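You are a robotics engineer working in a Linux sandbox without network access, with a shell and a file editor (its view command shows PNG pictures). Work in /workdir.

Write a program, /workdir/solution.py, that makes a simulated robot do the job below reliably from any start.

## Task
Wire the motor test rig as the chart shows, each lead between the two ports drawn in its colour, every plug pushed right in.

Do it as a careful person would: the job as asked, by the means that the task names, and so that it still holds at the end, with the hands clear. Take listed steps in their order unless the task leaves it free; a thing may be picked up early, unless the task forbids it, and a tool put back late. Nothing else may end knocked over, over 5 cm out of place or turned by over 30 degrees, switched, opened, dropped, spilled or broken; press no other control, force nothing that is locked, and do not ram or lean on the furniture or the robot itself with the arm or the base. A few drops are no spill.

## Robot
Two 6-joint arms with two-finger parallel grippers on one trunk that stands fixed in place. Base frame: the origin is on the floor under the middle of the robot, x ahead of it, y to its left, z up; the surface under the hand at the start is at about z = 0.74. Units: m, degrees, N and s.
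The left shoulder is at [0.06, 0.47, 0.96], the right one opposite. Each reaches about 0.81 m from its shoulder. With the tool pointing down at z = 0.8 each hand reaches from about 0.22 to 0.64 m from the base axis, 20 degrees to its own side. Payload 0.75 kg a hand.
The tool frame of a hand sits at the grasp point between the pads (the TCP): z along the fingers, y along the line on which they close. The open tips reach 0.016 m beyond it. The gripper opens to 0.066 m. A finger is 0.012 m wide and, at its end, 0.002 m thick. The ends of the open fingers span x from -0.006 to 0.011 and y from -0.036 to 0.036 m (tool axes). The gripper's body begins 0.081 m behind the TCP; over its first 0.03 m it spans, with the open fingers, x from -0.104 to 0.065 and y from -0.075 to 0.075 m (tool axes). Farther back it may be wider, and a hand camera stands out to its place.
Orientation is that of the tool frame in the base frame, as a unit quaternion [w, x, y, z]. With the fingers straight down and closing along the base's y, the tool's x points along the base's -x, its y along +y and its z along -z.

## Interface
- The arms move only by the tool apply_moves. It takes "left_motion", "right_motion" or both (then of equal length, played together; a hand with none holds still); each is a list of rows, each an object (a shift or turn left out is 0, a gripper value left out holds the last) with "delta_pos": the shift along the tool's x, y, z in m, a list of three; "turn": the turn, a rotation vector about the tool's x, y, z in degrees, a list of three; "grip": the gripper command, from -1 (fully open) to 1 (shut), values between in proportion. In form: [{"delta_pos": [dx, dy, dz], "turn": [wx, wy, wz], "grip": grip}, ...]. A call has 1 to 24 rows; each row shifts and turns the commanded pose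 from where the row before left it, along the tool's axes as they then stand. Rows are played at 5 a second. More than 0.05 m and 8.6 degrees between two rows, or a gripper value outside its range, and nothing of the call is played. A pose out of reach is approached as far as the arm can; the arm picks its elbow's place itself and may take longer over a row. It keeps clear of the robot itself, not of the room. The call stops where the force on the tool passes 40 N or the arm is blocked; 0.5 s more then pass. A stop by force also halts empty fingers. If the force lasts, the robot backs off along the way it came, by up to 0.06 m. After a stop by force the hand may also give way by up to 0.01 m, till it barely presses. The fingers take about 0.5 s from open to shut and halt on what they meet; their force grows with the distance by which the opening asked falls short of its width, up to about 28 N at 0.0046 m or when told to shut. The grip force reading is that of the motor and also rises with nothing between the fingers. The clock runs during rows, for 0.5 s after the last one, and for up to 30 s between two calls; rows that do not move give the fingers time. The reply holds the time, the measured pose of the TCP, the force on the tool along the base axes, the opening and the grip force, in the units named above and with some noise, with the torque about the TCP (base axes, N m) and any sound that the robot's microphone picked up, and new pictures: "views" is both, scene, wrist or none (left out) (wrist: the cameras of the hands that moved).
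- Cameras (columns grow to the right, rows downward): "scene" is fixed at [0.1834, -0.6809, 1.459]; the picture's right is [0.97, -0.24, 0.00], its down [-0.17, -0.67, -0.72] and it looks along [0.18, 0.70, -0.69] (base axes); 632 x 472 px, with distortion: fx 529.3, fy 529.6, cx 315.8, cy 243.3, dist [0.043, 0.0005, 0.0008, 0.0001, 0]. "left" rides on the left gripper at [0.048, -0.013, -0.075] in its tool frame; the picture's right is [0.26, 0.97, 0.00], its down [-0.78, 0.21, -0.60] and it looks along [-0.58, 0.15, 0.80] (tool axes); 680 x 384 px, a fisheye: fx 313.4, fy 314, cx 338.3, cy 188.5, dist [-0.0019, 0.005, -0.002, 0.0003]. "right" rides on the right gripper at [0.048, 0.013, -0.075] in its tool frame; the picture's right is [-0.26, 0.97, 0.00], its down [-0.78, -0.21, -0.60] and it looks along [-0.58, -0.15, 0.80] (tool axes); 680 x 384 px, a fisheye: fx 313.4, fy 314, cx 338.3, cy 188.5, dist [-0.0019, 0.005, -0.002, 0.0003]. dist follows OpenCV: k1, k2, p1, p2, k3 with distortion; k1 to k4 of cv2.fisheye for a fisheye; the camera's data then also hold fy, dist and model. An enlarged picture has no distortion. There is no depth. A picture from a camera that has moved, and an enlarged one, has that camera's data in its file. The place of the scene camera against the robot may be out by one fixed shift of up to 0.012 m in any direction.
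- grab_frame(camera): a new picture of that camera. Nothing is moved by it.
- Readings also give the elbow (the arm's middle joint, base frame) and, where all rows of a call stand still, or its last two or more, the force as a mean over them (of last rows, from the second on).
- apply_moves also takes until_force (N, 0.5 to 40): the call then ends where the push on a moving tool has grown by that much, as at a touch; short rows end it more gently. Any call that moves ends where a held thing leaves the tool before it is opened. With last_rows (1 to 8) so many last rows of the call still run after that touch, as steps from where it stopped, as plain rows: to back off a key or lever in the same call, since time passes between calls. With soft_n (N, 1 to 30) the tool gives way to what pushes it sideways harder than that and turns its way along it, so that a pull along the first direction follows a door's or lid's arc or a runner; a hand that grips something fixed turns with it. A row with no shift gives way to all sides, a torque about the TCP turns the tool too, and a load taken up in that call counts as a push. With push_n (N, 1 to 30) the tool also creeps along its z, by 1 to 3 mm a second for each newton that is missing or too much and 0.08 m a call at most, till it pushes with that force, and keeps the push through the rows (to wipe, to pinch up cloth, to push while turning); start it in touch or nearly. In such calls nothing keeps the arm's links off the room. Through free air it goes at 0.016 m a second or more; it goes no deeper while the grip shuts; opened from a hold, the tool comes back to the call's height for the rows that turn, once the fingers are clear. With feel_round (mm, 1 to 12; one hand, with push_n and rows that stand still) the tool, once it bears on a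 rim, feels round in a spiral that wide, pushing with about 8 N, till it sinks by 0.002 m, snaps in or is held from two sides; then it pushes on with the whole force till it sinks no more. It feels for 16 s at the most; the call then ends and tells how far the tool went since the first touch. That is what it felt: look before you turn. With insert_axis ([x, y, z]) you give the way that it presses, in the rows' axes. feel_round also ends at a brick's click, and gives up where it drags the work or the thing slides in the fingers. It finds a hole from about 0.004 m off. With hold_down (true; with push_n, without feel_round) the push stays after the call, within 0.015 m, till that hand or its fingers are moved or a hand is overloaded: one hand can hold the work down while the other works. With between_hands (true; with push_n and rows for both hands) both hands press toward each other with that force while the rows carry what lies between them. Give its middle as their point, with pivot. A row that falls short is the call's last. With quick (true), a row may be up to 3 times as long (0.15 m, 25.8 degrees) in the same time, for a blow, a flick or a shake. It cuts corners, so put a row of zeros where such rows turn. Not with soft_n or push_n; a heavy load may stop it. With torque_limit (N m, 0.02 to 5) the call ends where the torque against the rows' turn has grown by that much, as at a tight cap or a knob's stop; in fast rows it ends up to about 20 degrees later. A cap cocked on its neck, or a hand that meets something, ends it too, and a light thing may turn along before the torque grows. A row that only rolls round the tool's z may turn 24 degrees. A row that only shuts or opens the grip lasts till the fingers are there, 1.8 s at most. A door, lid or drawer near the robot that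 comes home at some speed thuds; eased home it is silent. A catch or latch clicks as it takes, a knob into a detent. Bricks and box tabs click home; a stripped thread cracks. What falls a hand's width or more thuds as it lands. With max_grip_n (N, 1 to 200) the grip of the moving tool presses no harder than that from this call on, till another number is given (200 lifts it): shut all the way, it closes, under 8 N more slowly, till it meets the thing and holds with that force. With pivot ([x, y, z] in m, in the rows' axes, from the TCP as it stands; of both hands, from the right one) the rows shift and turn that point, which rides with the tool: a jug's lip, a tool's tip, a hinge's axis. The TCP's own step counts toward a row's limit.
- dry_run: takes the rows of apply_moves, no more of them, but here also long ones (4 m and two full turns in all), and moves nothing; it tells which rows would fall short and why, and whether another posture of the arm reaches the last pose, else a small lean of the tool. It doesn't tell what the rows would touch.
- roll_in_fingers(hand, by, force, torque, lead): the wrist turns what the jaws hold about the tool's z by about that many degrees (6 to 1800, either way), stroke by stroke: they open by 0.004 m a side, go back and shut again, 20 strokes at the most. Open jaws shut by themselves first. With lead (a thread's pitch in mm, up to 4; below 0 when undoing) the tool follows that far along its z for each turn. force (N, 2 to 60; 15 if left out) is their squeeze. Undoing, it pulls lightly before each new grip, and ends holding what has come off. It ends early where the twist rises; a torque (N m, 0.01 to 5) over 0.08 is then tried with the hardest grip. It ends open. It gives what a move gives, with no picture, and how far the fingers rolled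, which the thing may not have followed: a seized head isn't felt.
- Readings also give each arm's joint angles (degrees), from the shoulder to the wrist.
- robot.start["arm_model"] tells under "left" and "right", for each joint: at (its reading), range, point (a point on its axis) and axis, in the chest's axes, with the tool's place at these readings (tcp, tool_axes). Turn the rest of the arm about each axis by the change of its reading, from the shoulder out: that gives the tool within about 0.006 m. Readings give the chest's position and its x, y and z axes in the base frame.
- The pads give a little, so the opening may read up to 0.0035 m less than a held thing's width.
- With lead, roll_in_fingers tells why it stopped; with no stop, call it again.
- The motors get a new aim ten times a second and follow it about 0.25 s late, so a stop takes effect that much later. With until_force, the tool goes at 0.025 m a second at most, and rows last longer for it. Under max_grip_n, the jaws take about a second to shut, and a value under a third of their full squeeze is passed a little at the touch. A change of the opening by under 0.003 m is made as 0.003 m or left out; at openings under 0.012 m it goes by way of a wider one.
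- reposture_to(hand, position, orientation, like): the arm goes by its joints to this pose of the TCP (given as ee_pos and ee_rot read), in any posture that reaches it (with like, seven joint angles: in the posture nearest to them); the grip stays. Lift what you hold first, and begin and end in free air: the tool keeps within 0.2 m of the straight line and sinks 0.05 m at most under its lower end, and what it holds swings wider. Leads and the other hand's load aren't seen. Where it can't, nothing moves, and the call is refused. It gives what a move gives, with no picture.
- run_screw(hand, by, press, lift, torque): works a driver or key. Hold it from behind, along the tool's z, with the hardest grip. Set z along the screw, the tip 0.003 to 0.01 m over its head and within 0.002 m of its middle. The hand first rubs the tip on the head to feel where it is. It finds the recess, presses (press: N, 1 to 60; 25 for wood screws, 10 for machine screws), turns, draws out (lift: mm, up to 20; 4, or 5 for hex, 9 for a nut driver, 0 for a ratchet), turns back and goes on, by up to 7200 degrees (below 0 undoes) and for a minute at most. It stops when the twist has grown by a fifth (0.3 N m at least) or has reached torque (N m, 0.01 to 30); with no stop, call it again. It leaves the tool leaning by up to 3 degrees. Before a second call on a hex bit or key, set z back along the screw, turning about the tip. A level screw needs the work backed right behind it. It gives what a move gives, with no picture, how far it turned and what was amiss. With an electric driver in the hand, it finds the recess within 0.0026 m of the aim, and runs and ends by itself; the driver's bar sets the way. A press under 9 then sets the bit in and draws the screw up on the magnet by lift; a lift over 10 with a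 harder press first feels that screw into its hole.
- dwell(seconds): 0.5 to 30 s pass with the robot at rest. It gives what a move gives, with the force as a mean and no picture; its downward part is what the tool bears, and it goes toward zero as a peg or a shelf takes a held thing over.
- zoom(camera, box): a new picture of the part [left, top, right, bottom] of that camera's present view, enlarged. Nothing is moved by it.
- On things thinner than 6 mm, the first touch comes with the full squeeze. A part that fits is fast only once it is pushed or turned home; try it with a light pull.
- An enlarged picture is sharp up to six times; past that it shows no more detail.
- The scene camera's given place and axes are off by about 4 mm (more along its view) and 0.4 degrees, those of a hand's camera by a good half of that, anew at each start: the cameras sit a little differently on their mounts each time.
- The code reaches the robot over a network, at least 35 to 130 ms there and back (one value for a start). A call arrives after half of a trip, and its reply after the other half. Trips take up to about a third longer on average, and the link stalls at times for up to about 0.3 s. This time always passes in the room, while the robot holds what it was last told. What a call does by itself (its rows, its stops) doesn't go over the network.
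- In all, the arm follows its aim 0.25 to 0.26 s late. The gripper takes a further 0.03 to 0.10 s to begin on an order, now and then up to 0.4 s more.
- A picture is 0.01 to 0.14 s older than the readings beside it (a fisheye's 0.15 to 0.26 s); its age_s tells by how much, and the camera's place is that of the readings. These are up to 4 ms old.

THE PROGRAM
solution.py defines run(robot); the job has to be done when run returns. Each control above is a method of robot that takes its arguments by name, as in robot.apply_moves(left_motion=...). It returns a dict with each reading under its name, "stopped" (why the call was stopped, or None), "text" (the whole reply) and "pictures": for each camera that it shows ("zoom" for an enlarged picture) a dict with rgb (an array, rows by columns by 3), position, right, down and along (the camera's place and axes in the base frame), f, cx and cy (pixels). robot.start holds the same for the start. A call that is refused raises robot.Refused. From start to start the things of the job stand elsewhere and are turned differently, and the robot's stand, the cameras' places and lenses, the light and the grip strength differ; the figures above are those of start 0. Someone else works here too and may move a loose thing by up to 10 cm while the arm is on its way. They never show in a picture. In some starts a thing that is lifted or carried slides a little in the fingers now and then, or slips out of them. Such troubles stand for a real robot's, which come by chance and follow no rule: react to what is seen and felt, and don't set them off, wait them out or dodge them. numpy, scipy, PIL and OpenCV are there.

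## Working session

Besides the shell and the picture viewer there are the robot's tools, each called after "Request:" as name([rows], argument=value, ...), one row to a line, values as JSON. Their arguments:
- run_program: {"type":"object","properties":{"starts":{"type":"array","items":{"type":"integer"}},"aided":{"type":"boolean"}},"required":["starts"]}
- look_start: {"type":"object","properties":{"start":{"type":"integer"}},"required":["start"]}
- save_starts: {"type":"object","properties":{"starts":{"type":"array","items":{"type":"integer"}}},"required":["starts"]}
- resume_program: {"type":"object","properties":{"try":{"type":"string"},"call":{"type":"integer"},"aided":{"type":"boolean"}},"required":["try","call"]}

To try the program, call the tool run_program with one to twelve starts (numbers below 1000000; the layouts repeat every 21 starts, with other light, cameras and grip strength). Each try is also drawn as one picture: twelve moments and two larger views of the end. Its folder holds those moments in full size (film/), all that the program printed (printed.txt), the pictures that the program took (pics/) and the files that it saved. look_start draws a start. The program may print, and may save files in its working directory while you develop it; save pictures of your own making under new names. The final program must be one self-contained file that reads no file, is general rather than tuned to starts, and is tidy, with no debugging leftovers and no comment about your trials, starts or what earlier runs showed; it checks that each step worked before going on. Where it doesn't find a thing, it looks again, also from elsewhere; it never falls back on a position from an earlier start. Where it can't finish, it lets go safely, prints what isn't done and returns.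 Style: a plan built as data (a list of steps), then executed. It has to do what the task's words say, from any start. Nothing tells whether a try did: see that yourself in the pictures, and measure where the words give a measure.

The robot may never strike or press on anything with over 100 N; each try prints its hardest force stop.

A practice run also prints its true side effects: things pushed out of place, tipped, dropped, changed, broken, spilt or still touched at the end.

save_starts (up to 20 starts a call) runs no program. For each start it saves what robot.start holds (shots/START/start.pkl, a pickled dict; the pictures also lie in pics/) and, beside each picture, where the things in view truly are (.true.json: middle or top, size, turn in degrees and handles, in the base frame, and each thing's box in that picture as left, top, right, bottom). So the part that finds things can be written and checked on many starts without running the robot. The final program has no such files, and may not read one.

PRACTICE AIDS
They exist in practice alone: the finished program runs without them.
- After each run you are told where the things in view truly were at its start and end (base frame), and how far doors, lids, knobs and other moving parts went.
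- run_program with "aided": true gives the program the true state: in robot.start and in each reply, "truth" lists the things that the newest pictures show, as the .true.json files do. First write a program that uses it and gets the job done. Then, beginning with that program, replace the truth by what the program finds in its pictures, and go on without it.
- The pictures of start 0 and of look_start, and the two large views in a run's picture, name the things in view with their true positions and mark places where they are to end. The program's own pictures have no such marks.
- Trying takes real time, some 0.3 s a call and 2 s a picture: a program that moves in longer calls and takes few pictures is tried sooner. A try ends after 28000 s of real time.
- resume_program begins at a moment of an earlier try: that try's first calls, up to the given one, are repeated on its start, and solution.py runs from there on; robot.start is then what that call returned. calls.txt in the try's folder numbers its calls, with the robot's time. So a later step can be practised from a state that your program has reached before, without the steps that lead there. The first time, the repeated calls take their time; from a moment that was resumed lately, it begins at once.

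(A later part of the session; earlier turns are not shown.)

```bash
cd /workdir && cat src/c_arm.py src/d_chart.py
```

```text
# ---------------------------------------------------------------- arms

JOINTS = [0, 1, 3, 4, 5, 6]  # the third joint reading belongs to no joint
JOINT_ERROR = np.radians([1.0, 0.7, 0.9, 2.2, 1.8, 2.2])  # how far a reading is off for good
JOINT_SLACK = np.radians([0.2, 0.06, 0.08, 0.06, 0.09, 0.06])  # and how far from pose to pose
JOINT_STIFFNESS = np.array([160, 90, 400, 80, 190, 14])  # N m per radian
FRAME_FRONT, FRAME_TOP = 0.253, 0.865  # a hand that is lower keeps its heel ahead of the robot's own frame


class Arm:
    """One arm. Poses given to it and taken from it are true ones, with its errors allowed for."""

    def __init__(self, robot, name):
        start, model = robot.start, robot.start["arm_model"][name]
        chest = pose(start["chest position"], np.array(start["chest axes"]).T)
        self.robot, self.name, self.side = robot, name, 1 if name == "left" else -1
        self.model_angles = np.radians(model["at"])[JOINTS]
        self.limits = np.radians(model["range"])[JOINTS]
        self.pivots = placed(chest, model["point"])[JOINTS]
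        self.hinges = unit(np.array(model["axis"])[JOINTS] @ chest[:3, :3].T)
        u, _, v = np.linalg.svd(chest[:3, :3] @ np.array(model["tool_axes"]).T)
        self.model_tool = pose(placed(chest, model["tcp"]), u @ v)
        self.error = np.zeros(9)  # of the six joints, then of the tool's place
        self.slack = np.zeros(6)
        self.lag_bias = np.zeros((2, 6))
        self.rising = np.ones(6, bool)
        self.adrift = True  # whether the commanded pose is known only roughly
        self.read(start)
        self.command = self.forward(self.angles)[0]
        picture = start["pictures"][name]
        self.given_mount = inverse(self.command) @ self.camera_pose(picture)
        self.mount = self.given_mount
        self.finder = View(picture, self.tool, self.mount, self.opening)

    @staticmethod
    def camera_pose(picture):
        u, _, v = np.linalg.svd(np.array([picture["right"], picture["down"], picture["along"]]).T)
        return pose(picture["position"], u @ v)

    def read(self, reply):
        measured = pose_from_reading(reply[self.name + "_ee_pos"], reply[self.name + "_ee_rot"])
        self.angles = self.solve(measured, np.radians(reply[self.name + "_joint angles"])[JOINTS])
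        self.opening = reply[self.name + "_finger_gap"]
        self.heard = reply.get("heard") or ""

    def forward(self, angles):
        """The tool's pose at these joint angles, and its Jacobian."""
        axes, shift, hinges, pivots = np.eye(3), np.zeros(3), [], []
        for hinge, pivot, angle in zip(self.hinges, self.pivots, angles - self.model_angles):
            hinges.append(axes @ hinge)
            pivots.append(axes @ pivot + shift)
            axes = axes @ rotation(hinge * angle)
            shift = pivots[-1] - axes @ pivot
        tool = pose(shift, axes) @ self.model_tool
        return tool, np.c_[np.cross(hinges, tool[:3, 3] - pivots), hinges].T

    def solve(self, target, angles):
        """The joint angles next to the given ones that come nearest to the target."""
        for _ in range(30):
            tool, jacobian = self.forward(angles)
            miss = difference(target, tool)
            if np.abs(miss).max() < 1e-5:
                break
            step = np.linalg.solve(jacobian.T @ jacobian + 1e-5 * np.eye(6), jacobian.T @ miss)
            angles = angles + step * min(1, 0.4 / np.abs(step).max())
        return angles

    def true_pose(self, angles):
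        return self.forward(angles + self.error[:6] + self.slack)[0] @ pose(self.error[6:])

    @property
    def tool(self):
        return self.true_pose(self.angles)

    def angles_for(self, target, near):
        """The joint readings with the tool truly at the target, or None if it gets no nearer than a centimetre."""
        offset = self.error[:6] + self.slack
        angles = self.solve(target @ pose(-self.error[6:]), near + offset) - offset
        angles = np.clip(angles, self.limits[:, 0] + 0.03, self.limits[:, 1] - 0.03)
        return angles if (np.abs(difference(target, self.true_pose(angles))) < [0.01] * 3 + [0.05] * 3).all() else None

    def wrist_reach(self, target):
        """Distance from the shoulder to the wrist with the tool at the target."""
        wrist = placed(target @ inverse(self.model_tool), self.pivots[4])
        return np.linalg.norm(wrist - self.pivots[1])

    def posture(self, target):
        """The joint readings for the target with the elbow up and the wrist untwisted, or None."""
        if self.wrist_reach(target) > 0.59:
            return None
        home, radial = (tool[:3, 3] - self.pivots[1] for tool in (self.model_tool, target))
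        swing = np.arctan2(radial[1], radial[0]) - np.arctan2(home[1], home[0])
        twist = np.arctan2(-target[0, 1], target[1, 1]) - swing
        near = self.model_angles.copy()
        near[0] += swing * np.sign(self.hinges[0, 2])
        near[5] = (near[5] + twist * np.sign(self.hinges[5, 2]) + np.pi) % (2 * np.pi) - np.pi
        return self.angles_for(target, near)

    def strain(self, target):
        """How awkward a pose is: 0 is easy, over 1 is best avoided, infinite is out of reach."""
        angles = self.posture(target)
        if angles is None or ((angles < self.limits[:, 0] + 0.05) | (angles > self.limits[:, 1] - 0.05)).any():
            return np.inf
        _, _, elbow, _, bend, twist = np.degrees(angles)
        heel = placed(self.forward(angles)[0], -0.065 * Z)
        room = heel[0] - FRAME_FRONT if target[2, 3] < FRAME_TOP else 1
        if room < 0 or elbow > 152:
            return np.inf
        excess = ((self.wrist_reach(target) - 0.53) / 0.04, (28 - bend) / 14, (abs(twist) - 150) / 15,
                  (elbow - 142) / 8, (0.015 - room) / 0.015)
        return (np.maximum(excess, 0) ** 2).sum()

    def lag(self, angles, rising):
        """How far the joints come to rest from their command, by weight and friction."""
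        reach = self.wrist_reach(self.forward(angles)[0])
        when_rising = np.radians([-0.13, -0.15 + 0.75 * reach, 0.0, -0.15, -0.2, -0.1]) + self.lag_bias[1]
        when_falling = np.radians([0.13, 0.55 + 3.95 * reach, 0.5, 0.15, 0.33, 0.1]) + self.lag_bias[0]
        return np.where(rising, when_rising, when_falling)

    def path_to(self, targets, step):
        path, start, angles = [], self.tool, self.angles
        for target in targets:
            way = difference(target, start)
            count = int(max(np.linalg.norm(way[:3]), 0.22 * np.linalg.norm(way[3:])) / step) + 1
            for i in range(1, count + 1):
                angles = self.angles_for(nudged(start, way * i / count), angles)
                if angles is None:
                    raise Setback(f"the {self.name} arm cannot reach")
                path.append(angles)
            start = target
        return path

    def commands_for(self, path):
        """The commands under which the soft joints follow the path."""
        commands, before = [], self.angles
        for angles in path:
            self.rising = np.where(np.abs(angles - before) > 3e-4, angles > before, self.rising)
            commands.append(angles - self.lag(angles, self.rising))
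            before = angles
        return commands

    def move(self, *targets, step=0.025, opening=None, free=True):
        """Go in straight lines through the targets. `free` says that nothing will be touched."""
        path = self.path_to(targets, step)
        self.play(self.commands_for(path), opening=opening)
        if free and not self.adrift:
            miss = np.clip(self.angles - path[-1], -0.012, 0.012)
            self.lag_bias += 0.4 * miss
            self.lag_bias[self.rising.astype(int), range(6)] += 0.2 * miss
            shared = np.clip(self.lag_bias.mean(0), -0.06, 0.06)
            self.lag_bias = shared + np.clip(self.lag_bias - self.lag_bias.mean(0), -0.008, 0.008)

    def push(self, targets, point, start_force, end_force):
        """Pass through the targets while the force exerted at a point of the tool changes to the end force."""
        path = self.path_to(targets, 0.002 if len(targets) == 1 else 0.01)
        path += path[-1:] * (4 - len(path))
        commands = self.commands_for(path)
        for i, (command, angles) in enumerate(zip(commands, path)):
            force = start_force + (end_force - start_force) * min(1, (i + 1) / 4)
            tool, jacobian = self.forward(angles + self.error[:6])
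            command += jacobian.T @ np.r_[force, np.cross(tool[:3, :3] @ point, force)] / JOINT_STIFFNESS
        self.play(commands)

    def play(self, commands, opening=None, rest=1):
        """Set the fingers' opening, then send joint commands as rows, followed by rows of rest."""
        rows, poses, last = [], [], self.command
        if opening is not None:
            rows, poses = [{"grip": 1 - 2 * opening / FULL_OPENING}], [last]
        for angles in commands:
            way, start = difference(self.forward(angles)[0], last), last
            count = int(max(np.linalg.norm(way[:3]) / 0.047, np.linalg.norm(way[3:]) / 0.14)) + 1
            for i in range(1, count + 1):
                following = nudged(start, way * i / count)
                change = inverse(last) @ following
                rows.append({"delta_pos": change[:3, 3].tolist(),
                             "turn": np.degrees(rotation_vector(change[:3, :3])).tolist()})
                poses.append(following)
                last = following
        rows += [{} for _ in range(rest)]
        poses += [last] * rest
        for first in range(0, len(rows), 24):
            reply = self.robot.apply_moves(**{self.name + "_motion": rows[first:first + 24]})
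            self.read(reply)
            self.command = poses[first:first + 24][-1]
            if reply["stopped"] or "out of reach" in reply["text"]:
                lag = 0 if reply["stopped"] else self.lag(self.angles, self.rising)
                self.command, self.adrift = self.forward(self.angles - lag)[0], True
                raise Setback(f"the {self.name} arm was stopped: {reply['stopped'] or 'out of reach'}")

    def settle_command(self):
        """In free air, command the present pose outright, so that later rows start from a known one."""
        here, like = self.forward(self.angles)[0], np.insert(np.degrees(self.angles), 2, 0)
        try:
            reply = self.robot.reposture_to(hand=self.name, position=here[:3, 3].tolist(),
                                            orientation=quaternion_of(here), like=like.tolist())
        except self.robot.Refused:
            return
        self.read(reply)
        self.command, self.adrift = here, bool(reply["stopped"])

    def grip(self, opening):
        self.play([], opening=opening, rest=2)

    def look(self, point=None, half_width=None):
        """A picture of this hand's camera: the whole one, or enlarged about a point."""
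        if point is None:
            picture = self.robot.grab_frame(camera=self.name)["pictures"][self.name]
        else:
            self.finder.mount = self.mount
            self.finder.set_tool(self.tool)
            size = np.array(self.finder.rgb.shape[1::-1])
            half = min(half_width / self.finder.pixel_size(point), size[1] / 2)
            middle = np.clip(self.finder.project(point), half, size - half)
            box = np.r_[middle - half, middle + half].round().astype(int).tolist()
            picture = self.robot.zoom(camera=self.name, box=box)["pictures"]["zoom"]
        self.angles = self.solve(self.camera_pose(picture) @ inverse(self.given_mount), self.angles)
        return View(picture, self.tool, self.mount, self.opening)


# ---------------------------------------------------------------- the rig as a landmark

class Rig:
    """Kalman filter over the rig's place (x, y, heading) and both arms' errors."""

    def __init__(self, arms):
        self.state = np.r_[0.5, 0.05, 0.0, np.zeros(18)]
        self.covariance = np.diag(np.r_[0.2, 0.3, 0.15, np.tile(np.r_[JOINT_ERROR, [0.0015] * 3], 2)] ** 2)
        self.share = {arm: slice(3 + 9 * i, 12 + 9 * i) for i, arm in enumerate(arms)}

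    @property
    def frame(self):
        """At table height under the controller's middle, with x into the panels."""
        return pose([*self.state[:2], TABLE], rotation(Z * self.state[2]))

    def port(self, index):
        return self.frame @ pose([0, -PORT_ACROSS[index], PORT_HEIGHT - TABLE])

    def ring_rows(self, arm, index):
        """How a port's place, as the arm sees it, changes with the state and the joints' slack."""
        tool, jacobian = arm.forward(arm.angles + arm.error[:6] + arm.slack)
        place = self.port(index)[:3, 3]
        by_joint = -jacobian[:3] - np.cross(jacobian[3:].T, place - tool[:3, 3]).T
        rows = np.zeros((3, len(self.state) + 6))
        rows[:, :3] = np.c_[X, Y, np.cross(Z, place - self.frame[:3, 3])]
        rows[:, self.share[arm]] = np.c_[by_joint, -tool[:3, :3]]
        rows[:, -6:] = by_joint
        return rows

    def covariance_with_slack(self):
        covariance = np.diag(np.r_[0 * self.state, JOINT_SLACK ** 2])
        covariance[:-6, :-6] = self.covariance
        return covariance

    def observe(self, arm, view, ports=range(len(PORTS)), solids=()):
        """Measure the rings in a new picture and learn from them; returns the ports seen."""
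        covariance = self.covariance_with_slack()
        rows = {index: self.ring_rows(arm, index) for index in ports}
        doubt = {index: np.sqrt(np.diag(row @ covariance @ row.T)[1:].max()) for index, row in rows.items()}
        places = [self.port(index)[:3, 3] for index in range(len(PORTS))]
        if min(doubt.values(), default=0) > 0.004:
            places = find_port_row(view, np.array(places), 0.005 + 3 * np.array(list(doubt.values())).max())
            if places is None:
                return []
            doubt = dict.fromkeys(ports, 0.001)
        rings = {}
        for index in ports:
            if doubt[index] < 0.005 and view.shows(places[index], -0.03):
                ring = measure_ring(view, places[index], self.frame[:3, :3], 0.002 + 2 * doubt[index], solids)
                if ring:
                    to_tool = inverse(view.tool)
                    rings[index] = placed(to_tool, ring[0]), to_tool[:3, :3] @ ring[1] @ view.tool[:3, :3]
        while rings:
            worst = self.learn(arm, rings)
            if worst is None:
                break
            del rings[worst]
        view.set_tool(arm.tool)
        return list(rings)

    def learn(self, arm, rings):
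        """Update the filter, unless a ring does not fit: then only say which it is."""
        before, slack = np.r_[self.state, np.zeros(6)], arm.slack
        prior = np.linalg.inv(self.covariance_with_slack())
        estimate = before
        for _ in range(5):
            self.adopt(arm, estimate)
            information, pull, misfit = prior.copy(), prior @ (before - estimate), {}
            tool = arm.tool
            for index, (centre, covariance) in rings.items():
                rows = self.ring_rows(arm, index)
                weight = np.linalg.inv(tool[:3, :3] @ covariance @ tool[:3, :3].T)
                miss = placed(tool, centre) - self.port(index)[:3, 3]
                information += rows.T @ weight @ rows
                pull += rows.T @ weight @ miss
                misfit[index] = miss @ weight @ miss
            estimate = estimate + np.linalg.solve(information, pull)
        worst = max(misfit, key=misfit.get)
        if misfit[worst] > 25 or (estimate - before) @ prior @ (estimate - before) > 60:
            self.adopt(arm, np.r_[before[:-6], slack])
            return worst
        self.adopt(arm, estimate)
        self.covariance = np.linalg.inv(information)[:-6, :-6]
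        return None

    def adopt(self, arm, estimate):
        self.state, arm.slack = estimate[:-6], estimate[-6:]
        for each, share in self.share.items():
            each.error = self.state[share]


# ---------------------------------------------------------------- the chart

CHART = pose([0.2, 0.025, 0.2], about(Y, 25))  # roughly, in the rig's frame, with x into the board
INKS = {"red": (0.9, 0.33, 0.3), "black": (0.27, 0.27, 0.28), "white": (0.92, 0.92, 0.92),
        "yellow": (0.97, 0.83, 0.3), "green": (0.3, 0.62, 0.38), "blue": (0.33, 0.47, 0.78)}


def wiring_on_chart(view, board):
    """The two ports of each colour, or None.

    The chart has a row of dots, one for each port from left to right, and from each a
    line in its lead's colour runs down. The board is sampled at a millimetre a pixel.
    """
    width, height = 521, 301
    points = placed(board, grid(-Y, -Z, (width - 1) / 2000, (height - 1) / 2000, 0.001)).reshape(height, width, 3)
    flat = view.sample(points, view.smooth)
    paper = cv2.blur(cv2.dilate(flat, np.ones((21, 21))), (21, 21))
    ink = flat / (paper + 1)
    light = cv2.GaussianBlur(ink.max(-1), (0, 0), 1.2)
    around = np.minimum.reduce([np.roll(light, 9, 1), np.roll(light, -9, 1), np.roll(light, 7, 0)])
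    dots = cv2.GaussianBlur(around - light, (0, 0), 1.2)
    below = cv2.blur(np.roll(ink, -12, 0), (3, 5))
    names = np.linalg.norm(below[:, :, None] - np.array(list(INKS.values())), axis=-1).argmin(-1)
    columns, votes = np.arange(width), Counter()
    for level, slope in itertools.product(range(30, height - 30), np.arange(-0.1, 0.101, 0.005)):
        rows = (level + slope * (columns - width // 2)).round().astype(int)
        profile = dots[rows, columns]
        peaks = np.flatnonzero((profile > 0.2) & (profile == cv2.dilate(profile, np.ones((21, 1))).ravel()))
        lines = names[rows[peaks], peaks]
        if (np.bincount(lines, minlength=len(INKS)) == 2).all():
            votes[tuple(lines)] += 1
    if not votes or max(votes.values()) < max(4, 0.8 * sum(votes.values())):
        return None
    lines = np.array(max(votes, key=votes.get))
    return {colour: tuple(np.flatnonzero(lines == i).tolist()) for i, colour in enumerate(INKS)}
```

```bash
cd /workdir && sed -n 1,420p src/e_job.py
```

```text
# ---------------------------------------------------------------- the job

TRAVEL_HEIGHT = TABLE + 0.105
CARRY_HEIGHT = TABLE + 0.085
HOIST_HEIGHT = TABLE + 0.42  # a lead that is held here hangs clear of the table
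PAD = np.array([0.003, 0.0, 0.0125])  # the spot of the pads that should lie on the plug's axis
WORK_OPENING = 0.022
SURE = 0.7  # score from which a sighting counts
BEARABLE = 2.0  # cost up to which a plug goes to its port without being laid down on the way
ATTEMPTS = 24

# Views of the ports: distance from the panels, to the arm's own side, over the table; yaw and pitch.
NEAR_VIEWS = ((0.16, 0.12, 0.16, -10, 26), (0.15, 0.2, 0.15, -20, 20), (0.11, 0.14, 0.11, -35, 20),
              (0.1, 0.08, 0.11, 20, 25))

# Ways to grip: where along the plug, height of the fingertips over its underside, opening
# on the way down. The later ones get past cords and plugs that lie beside or across it.
STYLES = ((-0.002, 0.0025, 0.024), (-0.007, 0.0025, 0.021), (0.003, 0.0025, 0.021),
          (-0.002, 0.005, 0.019), (-0.009, 0.005, 0.019), (0.006, 0.005, 0.019))


@dataclass
class Grip:
    cost: float
    arm: Arm = None
    pitch: float = 20.0
    roll: float = 0.0
    style: tuple = STYLES[0]

    def pose_on(self, plug):
        """The tool's pose for taking the plug."""
        spot, clearance, opening = self.style
        dip = np.clip(-np.degrees(np.arcsin(plug[2, 0])), -15, 15)
        axes = pose(axes=about(Z, heading_of(plug)) @ about(X, self.roll) @ leaning(self.pitch - dip))
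        middle = placed(plug, X * spot)
        tool = shifted(axes, middle - placed(axes, PAD))
        lowest = placed(tool, hand_points(opening - 0.004))[:, 2].min()
        return shifted(tool, Z * (max(middle[2] - BODY_HALF_WIDTH, TABLE - 0.002) + clearance - lowest))


def hand_points(opening):
    """Points on the outside of the fingers and the gripper's body, in the tool frame."""
    half = opening / 2
    finger = [(x, half + y, z) for z, xs, y in ((0.016, (-0.002, 0.008), 0.002), (0.0, (-0.008, 0.011), 0.009),
                                                (-0.02, (-0.015, 0.015), 0.018), (-0.05, (-0.026, 0.025), 0.032))
              for x in xs]
    body = [(x, y, -0.081) for x in np.linspace(-0.104, 0.065, 7) for y in (0.0, 0.04, 0.075)]
    points = np.array(finger + body)
    return np.r_[points, points * [1, -1, 1]]


def usual_hold(pitch):
    """A plug's pose in the tool frame when it is gripped as intended."""
    return inverse(Grip(0, pitch=pitch).pose_on(lying(0, 0, 0))) @ lying(0, 0, 0)


def levelled(hold):
    """The hold with the plug turned about its pin so that its sides face the fingers."""
    return hold @ pose(axes=about(X, -np.degrees(np.arctan2(hold[1, 2], hold[1, 1]))))


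def lying(x, y, heading):
    return pose([x, y, TABLE + BODY_HALF_WIDTH], about(Z, heading))


def over(tool, height):
    return shifted(tool, Z * (height - tool[2, 3]))


def hanging(arm, place, height):
    """A pose in which the arm reaches far while a lead hangs from its fingers."""
    x, y = np.clip(place[0], 0.3, 0.4), arm.side * max(arm.side * place[1], -0.05)
    far = ramp(arm.side * y, 0.08, -0.04)
    return pose([x - 0.04 * far * ramp(x, 0.3, 0.4), y, height], about(Z, -35 * arm.side) @ leaning(33 + 22 * far))


class Job:
    def __init__(self, robot):
        self.robot = robot
        self.arms = Arm(robot, "left"), Arm(robot, "right")
        self.rig = Rig(self.arms)
        self.wiring = {}  # colour -> its two ports
        self.loose = {colour: [] for colour in COLOURS}  # poses of the plugs seen on the table
        self.last_place = {}  # colour -> where to begin a search
        self.seated = set()  # ports whose plug is right in
        self.doubtful = set()  # ports in which there may be a plug that is not right in
        self.working = None
        self.hold = None  # pose of the plug in the working hand, in the tool frame
        self.clutter = None  # round the place that was last looked at
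        self.resting_map = None  # of a place where a held plug could be put back
        self.tried = []  # place and style of each grip so far on the present lead
        self.undisturbed = set()  # ports that have been checked since a plug was last handled

    # ---- getting about

    def park(self, arm):
        self.travel(arm, pose([0.33, 0.4 * arm.side, TABLE + 0.24], leaning(0)))

    def use(self, arm):
        """Make room for this arm by parking the other."""
        if self.working is not arm:
            self.park(self.arms[arm is self.arms[0]])
            self.working = arm

    def travel(self, arm, target, height=TRAVEL_HEIGHT):
        """Go up, across in front of the rig, and down to the target."""
        start, rig = arm.tool, self.rig.frame
        ends = [over(tool, max(height, tool[2, 3])) for tool in (start, target)]
        if arm.adrift:
            arm.move(ends[0], step=0.012)
            arm.settle_command()
            start = ends[0]
        if distance(start, target) < 0.03 and np.linalg.norm(difference(target, start)[3:]) < 0.2:
            return arm.move(target)
        depths = [placed(inverse(rig), tool[:3, 3])[0] + 0.06 for tool in ends]
        across = ends
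        if max(depths) > 0.05 and abs(start[1, 3] - target[1, 3]) > 0.06:
            across = [shifted(tool, -rig[:3, 0] * max(depth, 0)) for tool, depth in zip(ends, depths)]
        posture = arm.posture(target)
        if posture is not None and abs(posture[5] - arm.angles[5]) > 2:
            middle = (across[0][:3, 3] + across[1][:3, 3]) / 2
            across = [across[0], pose(middle, arm.true_pose((posture + arm.angles) / 2)[:3, :3]), across[1]]
        way = [start, ends[0], *across, ends[1], target]
        arm.move(*[b for a, b in zip(way, way[1:]) if np.abs(difference(b, a)).max() > 0.002])

    def crowding(self, tool, opening):
        """How deep the hand would reach into the rig, the chart or a seated plug."""
        blocks = [((0, -0.265, 0), (0.3, 0.34, 0.092)), ((0.01, -0.11, 0), (0.3, 0.11, 0.107)),
                  ((0.03, -0.222, 0), (0.08, -0.174, 0.16)), ((0.1, -0.265, 0), (0.4, 0.34, 0.5))]
        blocks += [((-0.04, -PORT_ACROSS[i] - 0.007, 0.038), (0, -PORT_ACROSS[i] + 0.007, 0.052)) for i in self.seated]
        points = placed(inverse(self.rig.frame) @ tool, hand_points(opening))
        return max(np.minimum(points - low, high - points).min(1).max() for low, high in blocks)

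    def effort(self, arm, tool):
        """The cost of working at this pose: the arm's strain and the hand's nearness to the rig."""
        crowding = self.crowding(tool, WORK_OPENING)
        return np.inf if crowding > 0 else arm.strain(tool) + max(0, crowding + 0.006) / 0.003

    # ---- looking

    def find_camera(self, arm):
        """Find where the hand's camera truly sits against the fingers."""
        self.use(arm)
        for y in (0.34, 0.26, 0.42, 0.18, 0.5):
            self.travel(arm, pose([0.34, y * arm.side, TABLE + 0.12], leaning(-10)))
            shift = camera_offset(arm.look(placed(arm.tool, [0, 0, 0.005]), 0.052))
            if shift is not None:
                arm.mount = shifted(arm.given_mount, shift)
                return
        raise Setback(f"the {arm.name} camera does not show its fingers clearly")

    def calibrate(self, arm):
        """Learn the rig's place and the arm's errors from one view of all ports and some near ones."""
        before = self.rig.state.copy(), self.rig.covariance.copy()
        for y, yaw in ((0.06, 0), (0.16, -15), (0.04, 15), (0.25, 0), (0.1, -5)):
            self.travel(arm, pose([0.33, y * arm.side, TABLE + 0.18], about(Z, yaw * arm.side) @ leaning(32)))
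            if len(self.rig.observe(arm, arm.look())) >= 7:
                counts = []
                for back, aside, height, turn, pitch in NEAR_VIEWS:
                    place = [self.rig.state[0] - back, aside * arm.side, TABLE + height]
                    self.travel(arm, pose(place, about(Z, turn * arm.side) @ leaning(pitch)))
                    counts.append(len(self.rig.observe(arm, arm.look())))
                if sorted(counts)[1] >= 3:
                    return
            self.rig.adopt(arm, np.r_[before[0], np.zeros(6)])
            self.rig.covariance = before[1]
        raise Setback(f"the {arm.name} camera does not find the ports")

    def read_chart(self):
        """Point a hand at the chart and note which ports each colour joins."""
        arm = self.working
        middle = placed(self.rig.frame @ CHART, [0, 0, 0])
        for y, height, pitch in ((0.08, 0.22, 79), (0.14, 0.27, 68), (0.03, 0.18, 84), (0.2, 0.2, 72)):
            place = np.array([0.34, y * arm.side, TABLE + height])
            yaw = np.degrees(np.arctan2(middle[1] - place[1], middle[0] - place[0] + 0.07))
            self.travel(arm, pose(place, about(Z, yaw) @ leaning(pitch)))
            self.wiring = wiring_on_chart(arm.look(middle, 0.22), self.rig.frame @ CHART)
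            if self.wiring:
                return
        raise Setback("the chart cannot be read")

    def empty_ports(self):
        return sorted(set(range(len(PORTS))) - self.seated - self.doubtful)

    def free_spots(self, view, spots):
        """Those spots whose line of sight meets neither the rig nor a seated plug."""
        to_rig, free = inverse(self.rig.frame), []
        eye = placed(to_rig, view.eye)
        for spot in spots:
            place = placed(to_rig, spot)
            crossing = eye + (place - eye) * np.clip(-eye[0] / (place - eye)[0], 0, 1)
            if place[0] > -0.004 and any(-0.268 < y < 0.343 for y in (place[1], crossing[1])):
                continue
            plugs = [placed(self.rig.port(i), -X * BODY_HALF_LENGTH) - view.eye for i in self.seated]
            if all(np.linalg.norm(np.cross(plug, unit(spot - view.eye))) > 0.014 for plug in plugs):
                free.append(spot)
        return free

    def look_down(self, point, arms=None):
        """A view of the table round a point, or None if no hand gets there."""
        options = []
        for arm, pitch, yaw in itertools.product(arms or self.arms, (5, -5, 15, 25), (0, 25)):
            axes = pose(axes=about(Z, -yaw * arm.side) @ leaning(pitch))
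            ahead = arm.mount[:3, 3] + 0.225 * unit(np.array([-0.42, -0.13 * np.sign(arm.mount[1, 3]), 1]))
            tool = shifted(axes, [point[0], point[1], TABLE] - placed(axes, ahead))
            tool = over(tool, max(tool[2, 3], TRAVEL_HEIGHT))
            cost = arm.strain(tool) + abs(pitch - 5) / 30 + yaw / 40 + 0.3 * (arm is not self.working)
            options.append((cost + 100 * max(0, self.crowding(tool, FULL_OPENING) + 0.015), arm, tool))
        cost, arm, tool = min(options, key=lambda option: option[0])
        if cost > 5:
            return None
        self.use(arm)
        self.travel(arm, tool)
        if arm.opening < FULL_OPENING - 0.004:
            arm.grip(FULL_OPENING)
        view = arm.look(np.array([point[0] + 0.01, point[1], TABLE]), 0.115)
        self.rig.observe(arm, view, self.empty_ports())
        return view

    def note_plugs(self, point, colours, least=SURE):
        """Look at the table round a point and note the plugs of these colours there."""
        view = self.look_down(point)
        if view and len(colours) == 1:
            self.clutter = self.resting_map = Clutter(view, point)
        for colour in colours if view else ():
            found = find_plugs(view, colour, self.free_spots(view, plug_spots(view, colour, point, 0.17)))
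            found = [plug.pose for plug in found if plug.score > least]
            self.loose[colour] = found + [
                old for old in self.loose[colour]
                if not view.shows(placed(old, [X * 0.035, -X * 0.035]), 0.05).all()
                and all(distance(old, new) > 0.012 for new in found)]

    def survey(self):
        for y in np.arange(0.46, -0.4, -0.12):
            self.note_plugs([self.rig.state[0] - 0.11, y], COLOURS)

    def search(self, colour, radius=np.inf):
        """Look over the table, outwards from where the lead last was, until a loose plug shows."""
        face, middle = self.rig.state[:2]
        start = self.last_place.get(colour, np.array([face - 0.1, middle]))[:2]
        if self.loose[colour]:
            start = np.mean([plug[:2, 3] for plug in self.loose[colour]], 0)
        points = [(face - back, y) for back in (0.07, 0.19) for y in np.arange(-0.56, 0.7, 0.14)]
        points += [(face + 0.05, middle + y) for y in (0.42, -0.35)]
        points = sorted((point for point in points if np.linalg.norm(point - start) < radius),
                        key=lambda point: np.linalg.norm(point - start))
        for least, count in ((SURE, 2), (SURE - 0.15, len(points))):
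            for point in [(np.clip(start[0], 0.3, face - 0.07), start[1])] + points[:count]:
                self.note_plugs(point, [colour], least)
                if self.loose[colour]:
                    return

    def look_closely(self, arm, colour, plug):
        """Find again, from close by, the plug that was last seen at that pose."""
        view = arm.look(plug[:3, 3], 0.07)
        self.rig.observe(arm, view, self.empty_ports())
        self.clutter = Clutter(view, plug[:3, 3])
        spots = self.free_spots(view, plug_spots(view, colour, plug[:3, 3], 0.09))
        found = find_plugs(view, colour, [plug[:3, 3]] + [s for s in spots if np.linalg.norm(s - plug[:3, 3]) > 0.008])
        found = [each.pose for each in found if each.score > SURE - 0.15]
        if not found:
            raise Setback(f"the {colour} plug is not where it was seen")
        return min(found, key=lambda each: distance(each, plug))

    def measure_hold(self, colour, view, least):
        """Fit the held plug to the picture; if it has slid in the fingers, look for it further off."""
        spread = (0.0015, 0.0005, 0.0015, 0.02, 0.06, 0.02)
        best = fit_plug(view, colour, view.tool @ self.hold, spread)
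        if best.score < 0.6:
            for along, up, tilt in itertools.product((-0.004, 0, 0.004), (-0.003, 0, 0.003), (-10, 0, 10)):
                guess = view.tool @ self.hold @ pose([along, 0, up], about(Y, tilt))
                other = fit_plug(view, colour, guess, spread)
                if other.score > best.score + 0.05:
                    best = other
        if best.score < least:
            raise Setback(f"the {colour} plug is not seen in the fingers")
        self.hold = inverse(view.tool) @ best.pose

    # ---- taking and laying down

    def seat_pose(self, port, hold, roll, gap=0.0):
        """The tool's pose with the held plug in line with the port, short of home by the gap."""
        return self.rig.port(port) @ pose(-X * (BODY_HALF_LENGTH + gap), about(X, roll)) @ inverse(levelled(hold))

    def best_roll(self, arm, port, hold):
        """(cost, degrees) of the least awkward turn about the pin for going into the port."""
        return min((self.effort(arm, self.seat_pose(port, hold, roll)) + (roll / 20) ** 2, roll)
                   for roll in np.arange(0, 25, 6) * -arm.side)

    def server(self, port):
        """The best grip for a plug that is in the port."""
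        options = [(self.best_roll(arm, port, usual_hold(20)), arm) for arm in self.arms]
        return min((Grip(cost, arm, roll=roll) for (cost, roll), arm in options), key=lambda grip: grip.cost)

    def best_grip(self, plug, port=None):
        """The best way to take the plug; if a port is given, so that it can go straight in there."""
        options = [Grip(np.inf)]
        least = 0 if port is None else self.server(port).cost
        for arm, pitch in itertools.product(self.arms, (15, 20, 25, 30) + ((-10, 0, 10) if port is None else ())):
            cost = ((pitch - 20) / 15) ** 2 + (0 if port is None else self.best_roll(arm, port, usual_hold(pitch))[0])
            for roll in (0, -8, 8) if cost < np.inf else ():
                grip = Grip(cost - least + abs(roll) / 8, arm, pitch, roll)
                grip.cost += self.effort(arm, grip.pose_on(plug))
                options.append(grip)
        return min(options, key=lambda grip: grip.cost)

    def best_style(self, grip, plug):
        """(drawback, style) of the style of grip that is least hindered and has not been tried there."""
        def drawback(style):
            spot, clearance, opening = style
            covered = self.clutter.share(plug, (spot - 0.007, spot + 0.007), (0.0095, opening / 2 + 0.004))
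            crowded = self.crowding(replace(grip, style=style).pose_on(plug), opening) + 0.003
            repeats = sum(0.3 + (style == other) for place, other in self.tried if distance(place, plug) < 0.008)
            return (covered * (6 if clearance < 0.004 else 3) + 0.15 * STYLES.index(style) + repeats
                    + max(crowded, 0) / 0.002)

        return min((drawback(style), style) for style in STYLES)

    def forget(self, colour, plug):
        self.loose[colour] = [other for other in self.loose[colour] if distance(other, plug) > 0.011]

    def approach(self, grip, colour, plug):
        """Bring the hand over the plug and choose how to grip it; returns its pose as seen from there."""
        self.use(grip.arm)
        self.forget(colour, plug)
        self.last_place[colour] = plug[:3, 3]
        above = shifted(grip.pose_on(plug), 0.05 * Z - 0.01 * plug[:3, 0])
        while self.crowding(above, FULL_OPENING) > -0.006:
            above = shifted(above, [-0.004, 0, 0.006])
        self.travel(grip.arm, above)
        try:
            seen = self.look_closely(grip.arm, colour, plug)
        except Setback:
            self.tried.append((plug, None))
            raise
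        self.forget(colour, seen)
        if distance(seen, plug) > 0.012 or seen[:3, 0] @ plug[:3, 0] < 0.97:
            self.loose[colour].append(seen)
            raise Setback(f"the {colour} plug has moved")
        grip.style = self.best_style(grip, seen)[1]
        self.tried.append((seen, grip.style))
        return seen

    def grasp(self, grip, colour, plug):
        """Come down on the plug from just above it and shut the fingers on its body."""
        arm, tool = grip.arm, grip.pose_on(plug)
        self.undisturbed.clear()
        arm.move(shifted(tool, 0.028 * Z), step=0.012, opening=grip.style[2])
        arm.move(shifted(tool, 0.011 * Z), step=0.008)
        between = fit_plug(arm.look(plug[:3, 3], 0.036), colour, plug, (0.003, 0.003, 0.002, 0.1, 0.05, 0.06),
                           (0.004, 0.003, 0.002, 0.001, 0.0007))
        if between.score < 0.4:
            raise Setback(f"the {colour} plug is not between the fingers")
        tool = grip.pose_on(between.pose)
        for _ in range(2):
            arm.move(tool, step=0.005, free=False)
            if distance(tool, arm.tool) < 0.0018:
                break
        arm.grip(0)
        if not 0.0085 < arm.opening < 0.0125:
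            raise Setback(f"the fingers closed to {arm.opening * 1000:.1f} mm on the {colour} plug")
        hold = inverse(arm.tool) @ between.pose
        self.hold = pose(hold[:3, 3] * [1, 0, 1], rotation(Y * np.arctan2(hold[2, 0], -hold[0, 0])) @ leaning(0))

    def pick(self, grip, colour, plug):
        """Take the plug off the table, drawing it out backwards if a cord may lie over its pin."""
        arm, plug = grip.arm, self.approach(grip, colour, plug)
        self.grasp(grip, colour, plug)
        way = [shifted(arm.tool, 0.004 * Z)]
        if self.clutter.share(plug, (0.004, 0.03), (0.0095, 0.016)) > 0.1:
            drawn = shifted(way[0], -0.04 * unit(plug[:3, 0] * [1, 1, 0]))
            way += [drawn] if self.effort(arm, drawn) < 2 else []
        arm.move(*way, over(way[-1], TABLE + 0.055), step=0.01)
        self.measure_hold(colour, arm.look(placed(arm.tool, self.hold[:3, 3]), 0.034), 0.55)

    def release(self, arm):
        """Open the fingers and lift the hand clear."""
        self.hold = None
        clear = shifted(arm.tool, 0.022 * (Z - arm.tool[:3, 2]))
        arm.move(clear, step=0.011, opening=max(WORK_OPENING, arm.opening + 0.004))
        while self.crowding(clear, FULL_OPENING) > -0.003:
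            clear = shifted(clear, [-0.004, 0, 0.006])
        if distance(clear, arm.tool) > 0.006:
            arm.move(clear)
        arm.grip(FULL_OPENING)

    def lay_down(self, arm, colour, place):
        tool = place @ inverse(levelled(self.hold))
        tool = shifted(tool, Z * max(0, TABLE + 0.002 - placed(tool, hand_points(WORK_OPENING))[:, 2].min()))
        self.travel(arm, shifted(tool, 0.02 * Z), CARRY_HEIGHT)
        arm.move(tool, step=0.006, free=False)
        self.release(arm)
        self.loose[colour].append(place)

    def clear_place(self, clutter, reach, headings, cost_of):
        """The best place for a plug near the middle of a map; `cost_of` rates it for the arms."""
        places = [lying(*(clutter.middle + spot[:2]), heading) for spot in grid(X, Y, *reach, 0.0125)
                  for heading in headings]
        costs = [12 * clutter.round_plug(place) + 4 * np.linalg.norm(place[:2, 3] - clutter.middle)
                 + abs(heading_of(place)) / 90 + 4 * ramp(place[0, 3] - self.rig.state[0], -0.13, -0.05)
                 for place in places]
        best_cost, best = np.inf, None
        for i in np.argsort(costs):
            if costs[i] < best_cost:
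                cost = costs[i] + cost_of(places[i])
                if cost < best_cost:
                    best_cost, best = cost, places[i]
        if best is None:
            raise Setback("there is no place to lay the plug down")
        return best

    def clutter_at(self, arm, y, colour):
        """A new map of the other leads on the table, well in front of the rig."""
        middle = np.array([max(self.rig.state[0] - 0.18, 0.325), y])
        view = self.look_down(middle, [arm]) or self.look_down(middle)
        self.resting_map = Clutter(view, middle, [other for other in COLOURS if other != colour])
        return self.resting_map

    def landing_for(self, arm, colour, port, taker_port):
        """A clear place for the free plug of a lead whose other plug this arm takes to the port."""
```

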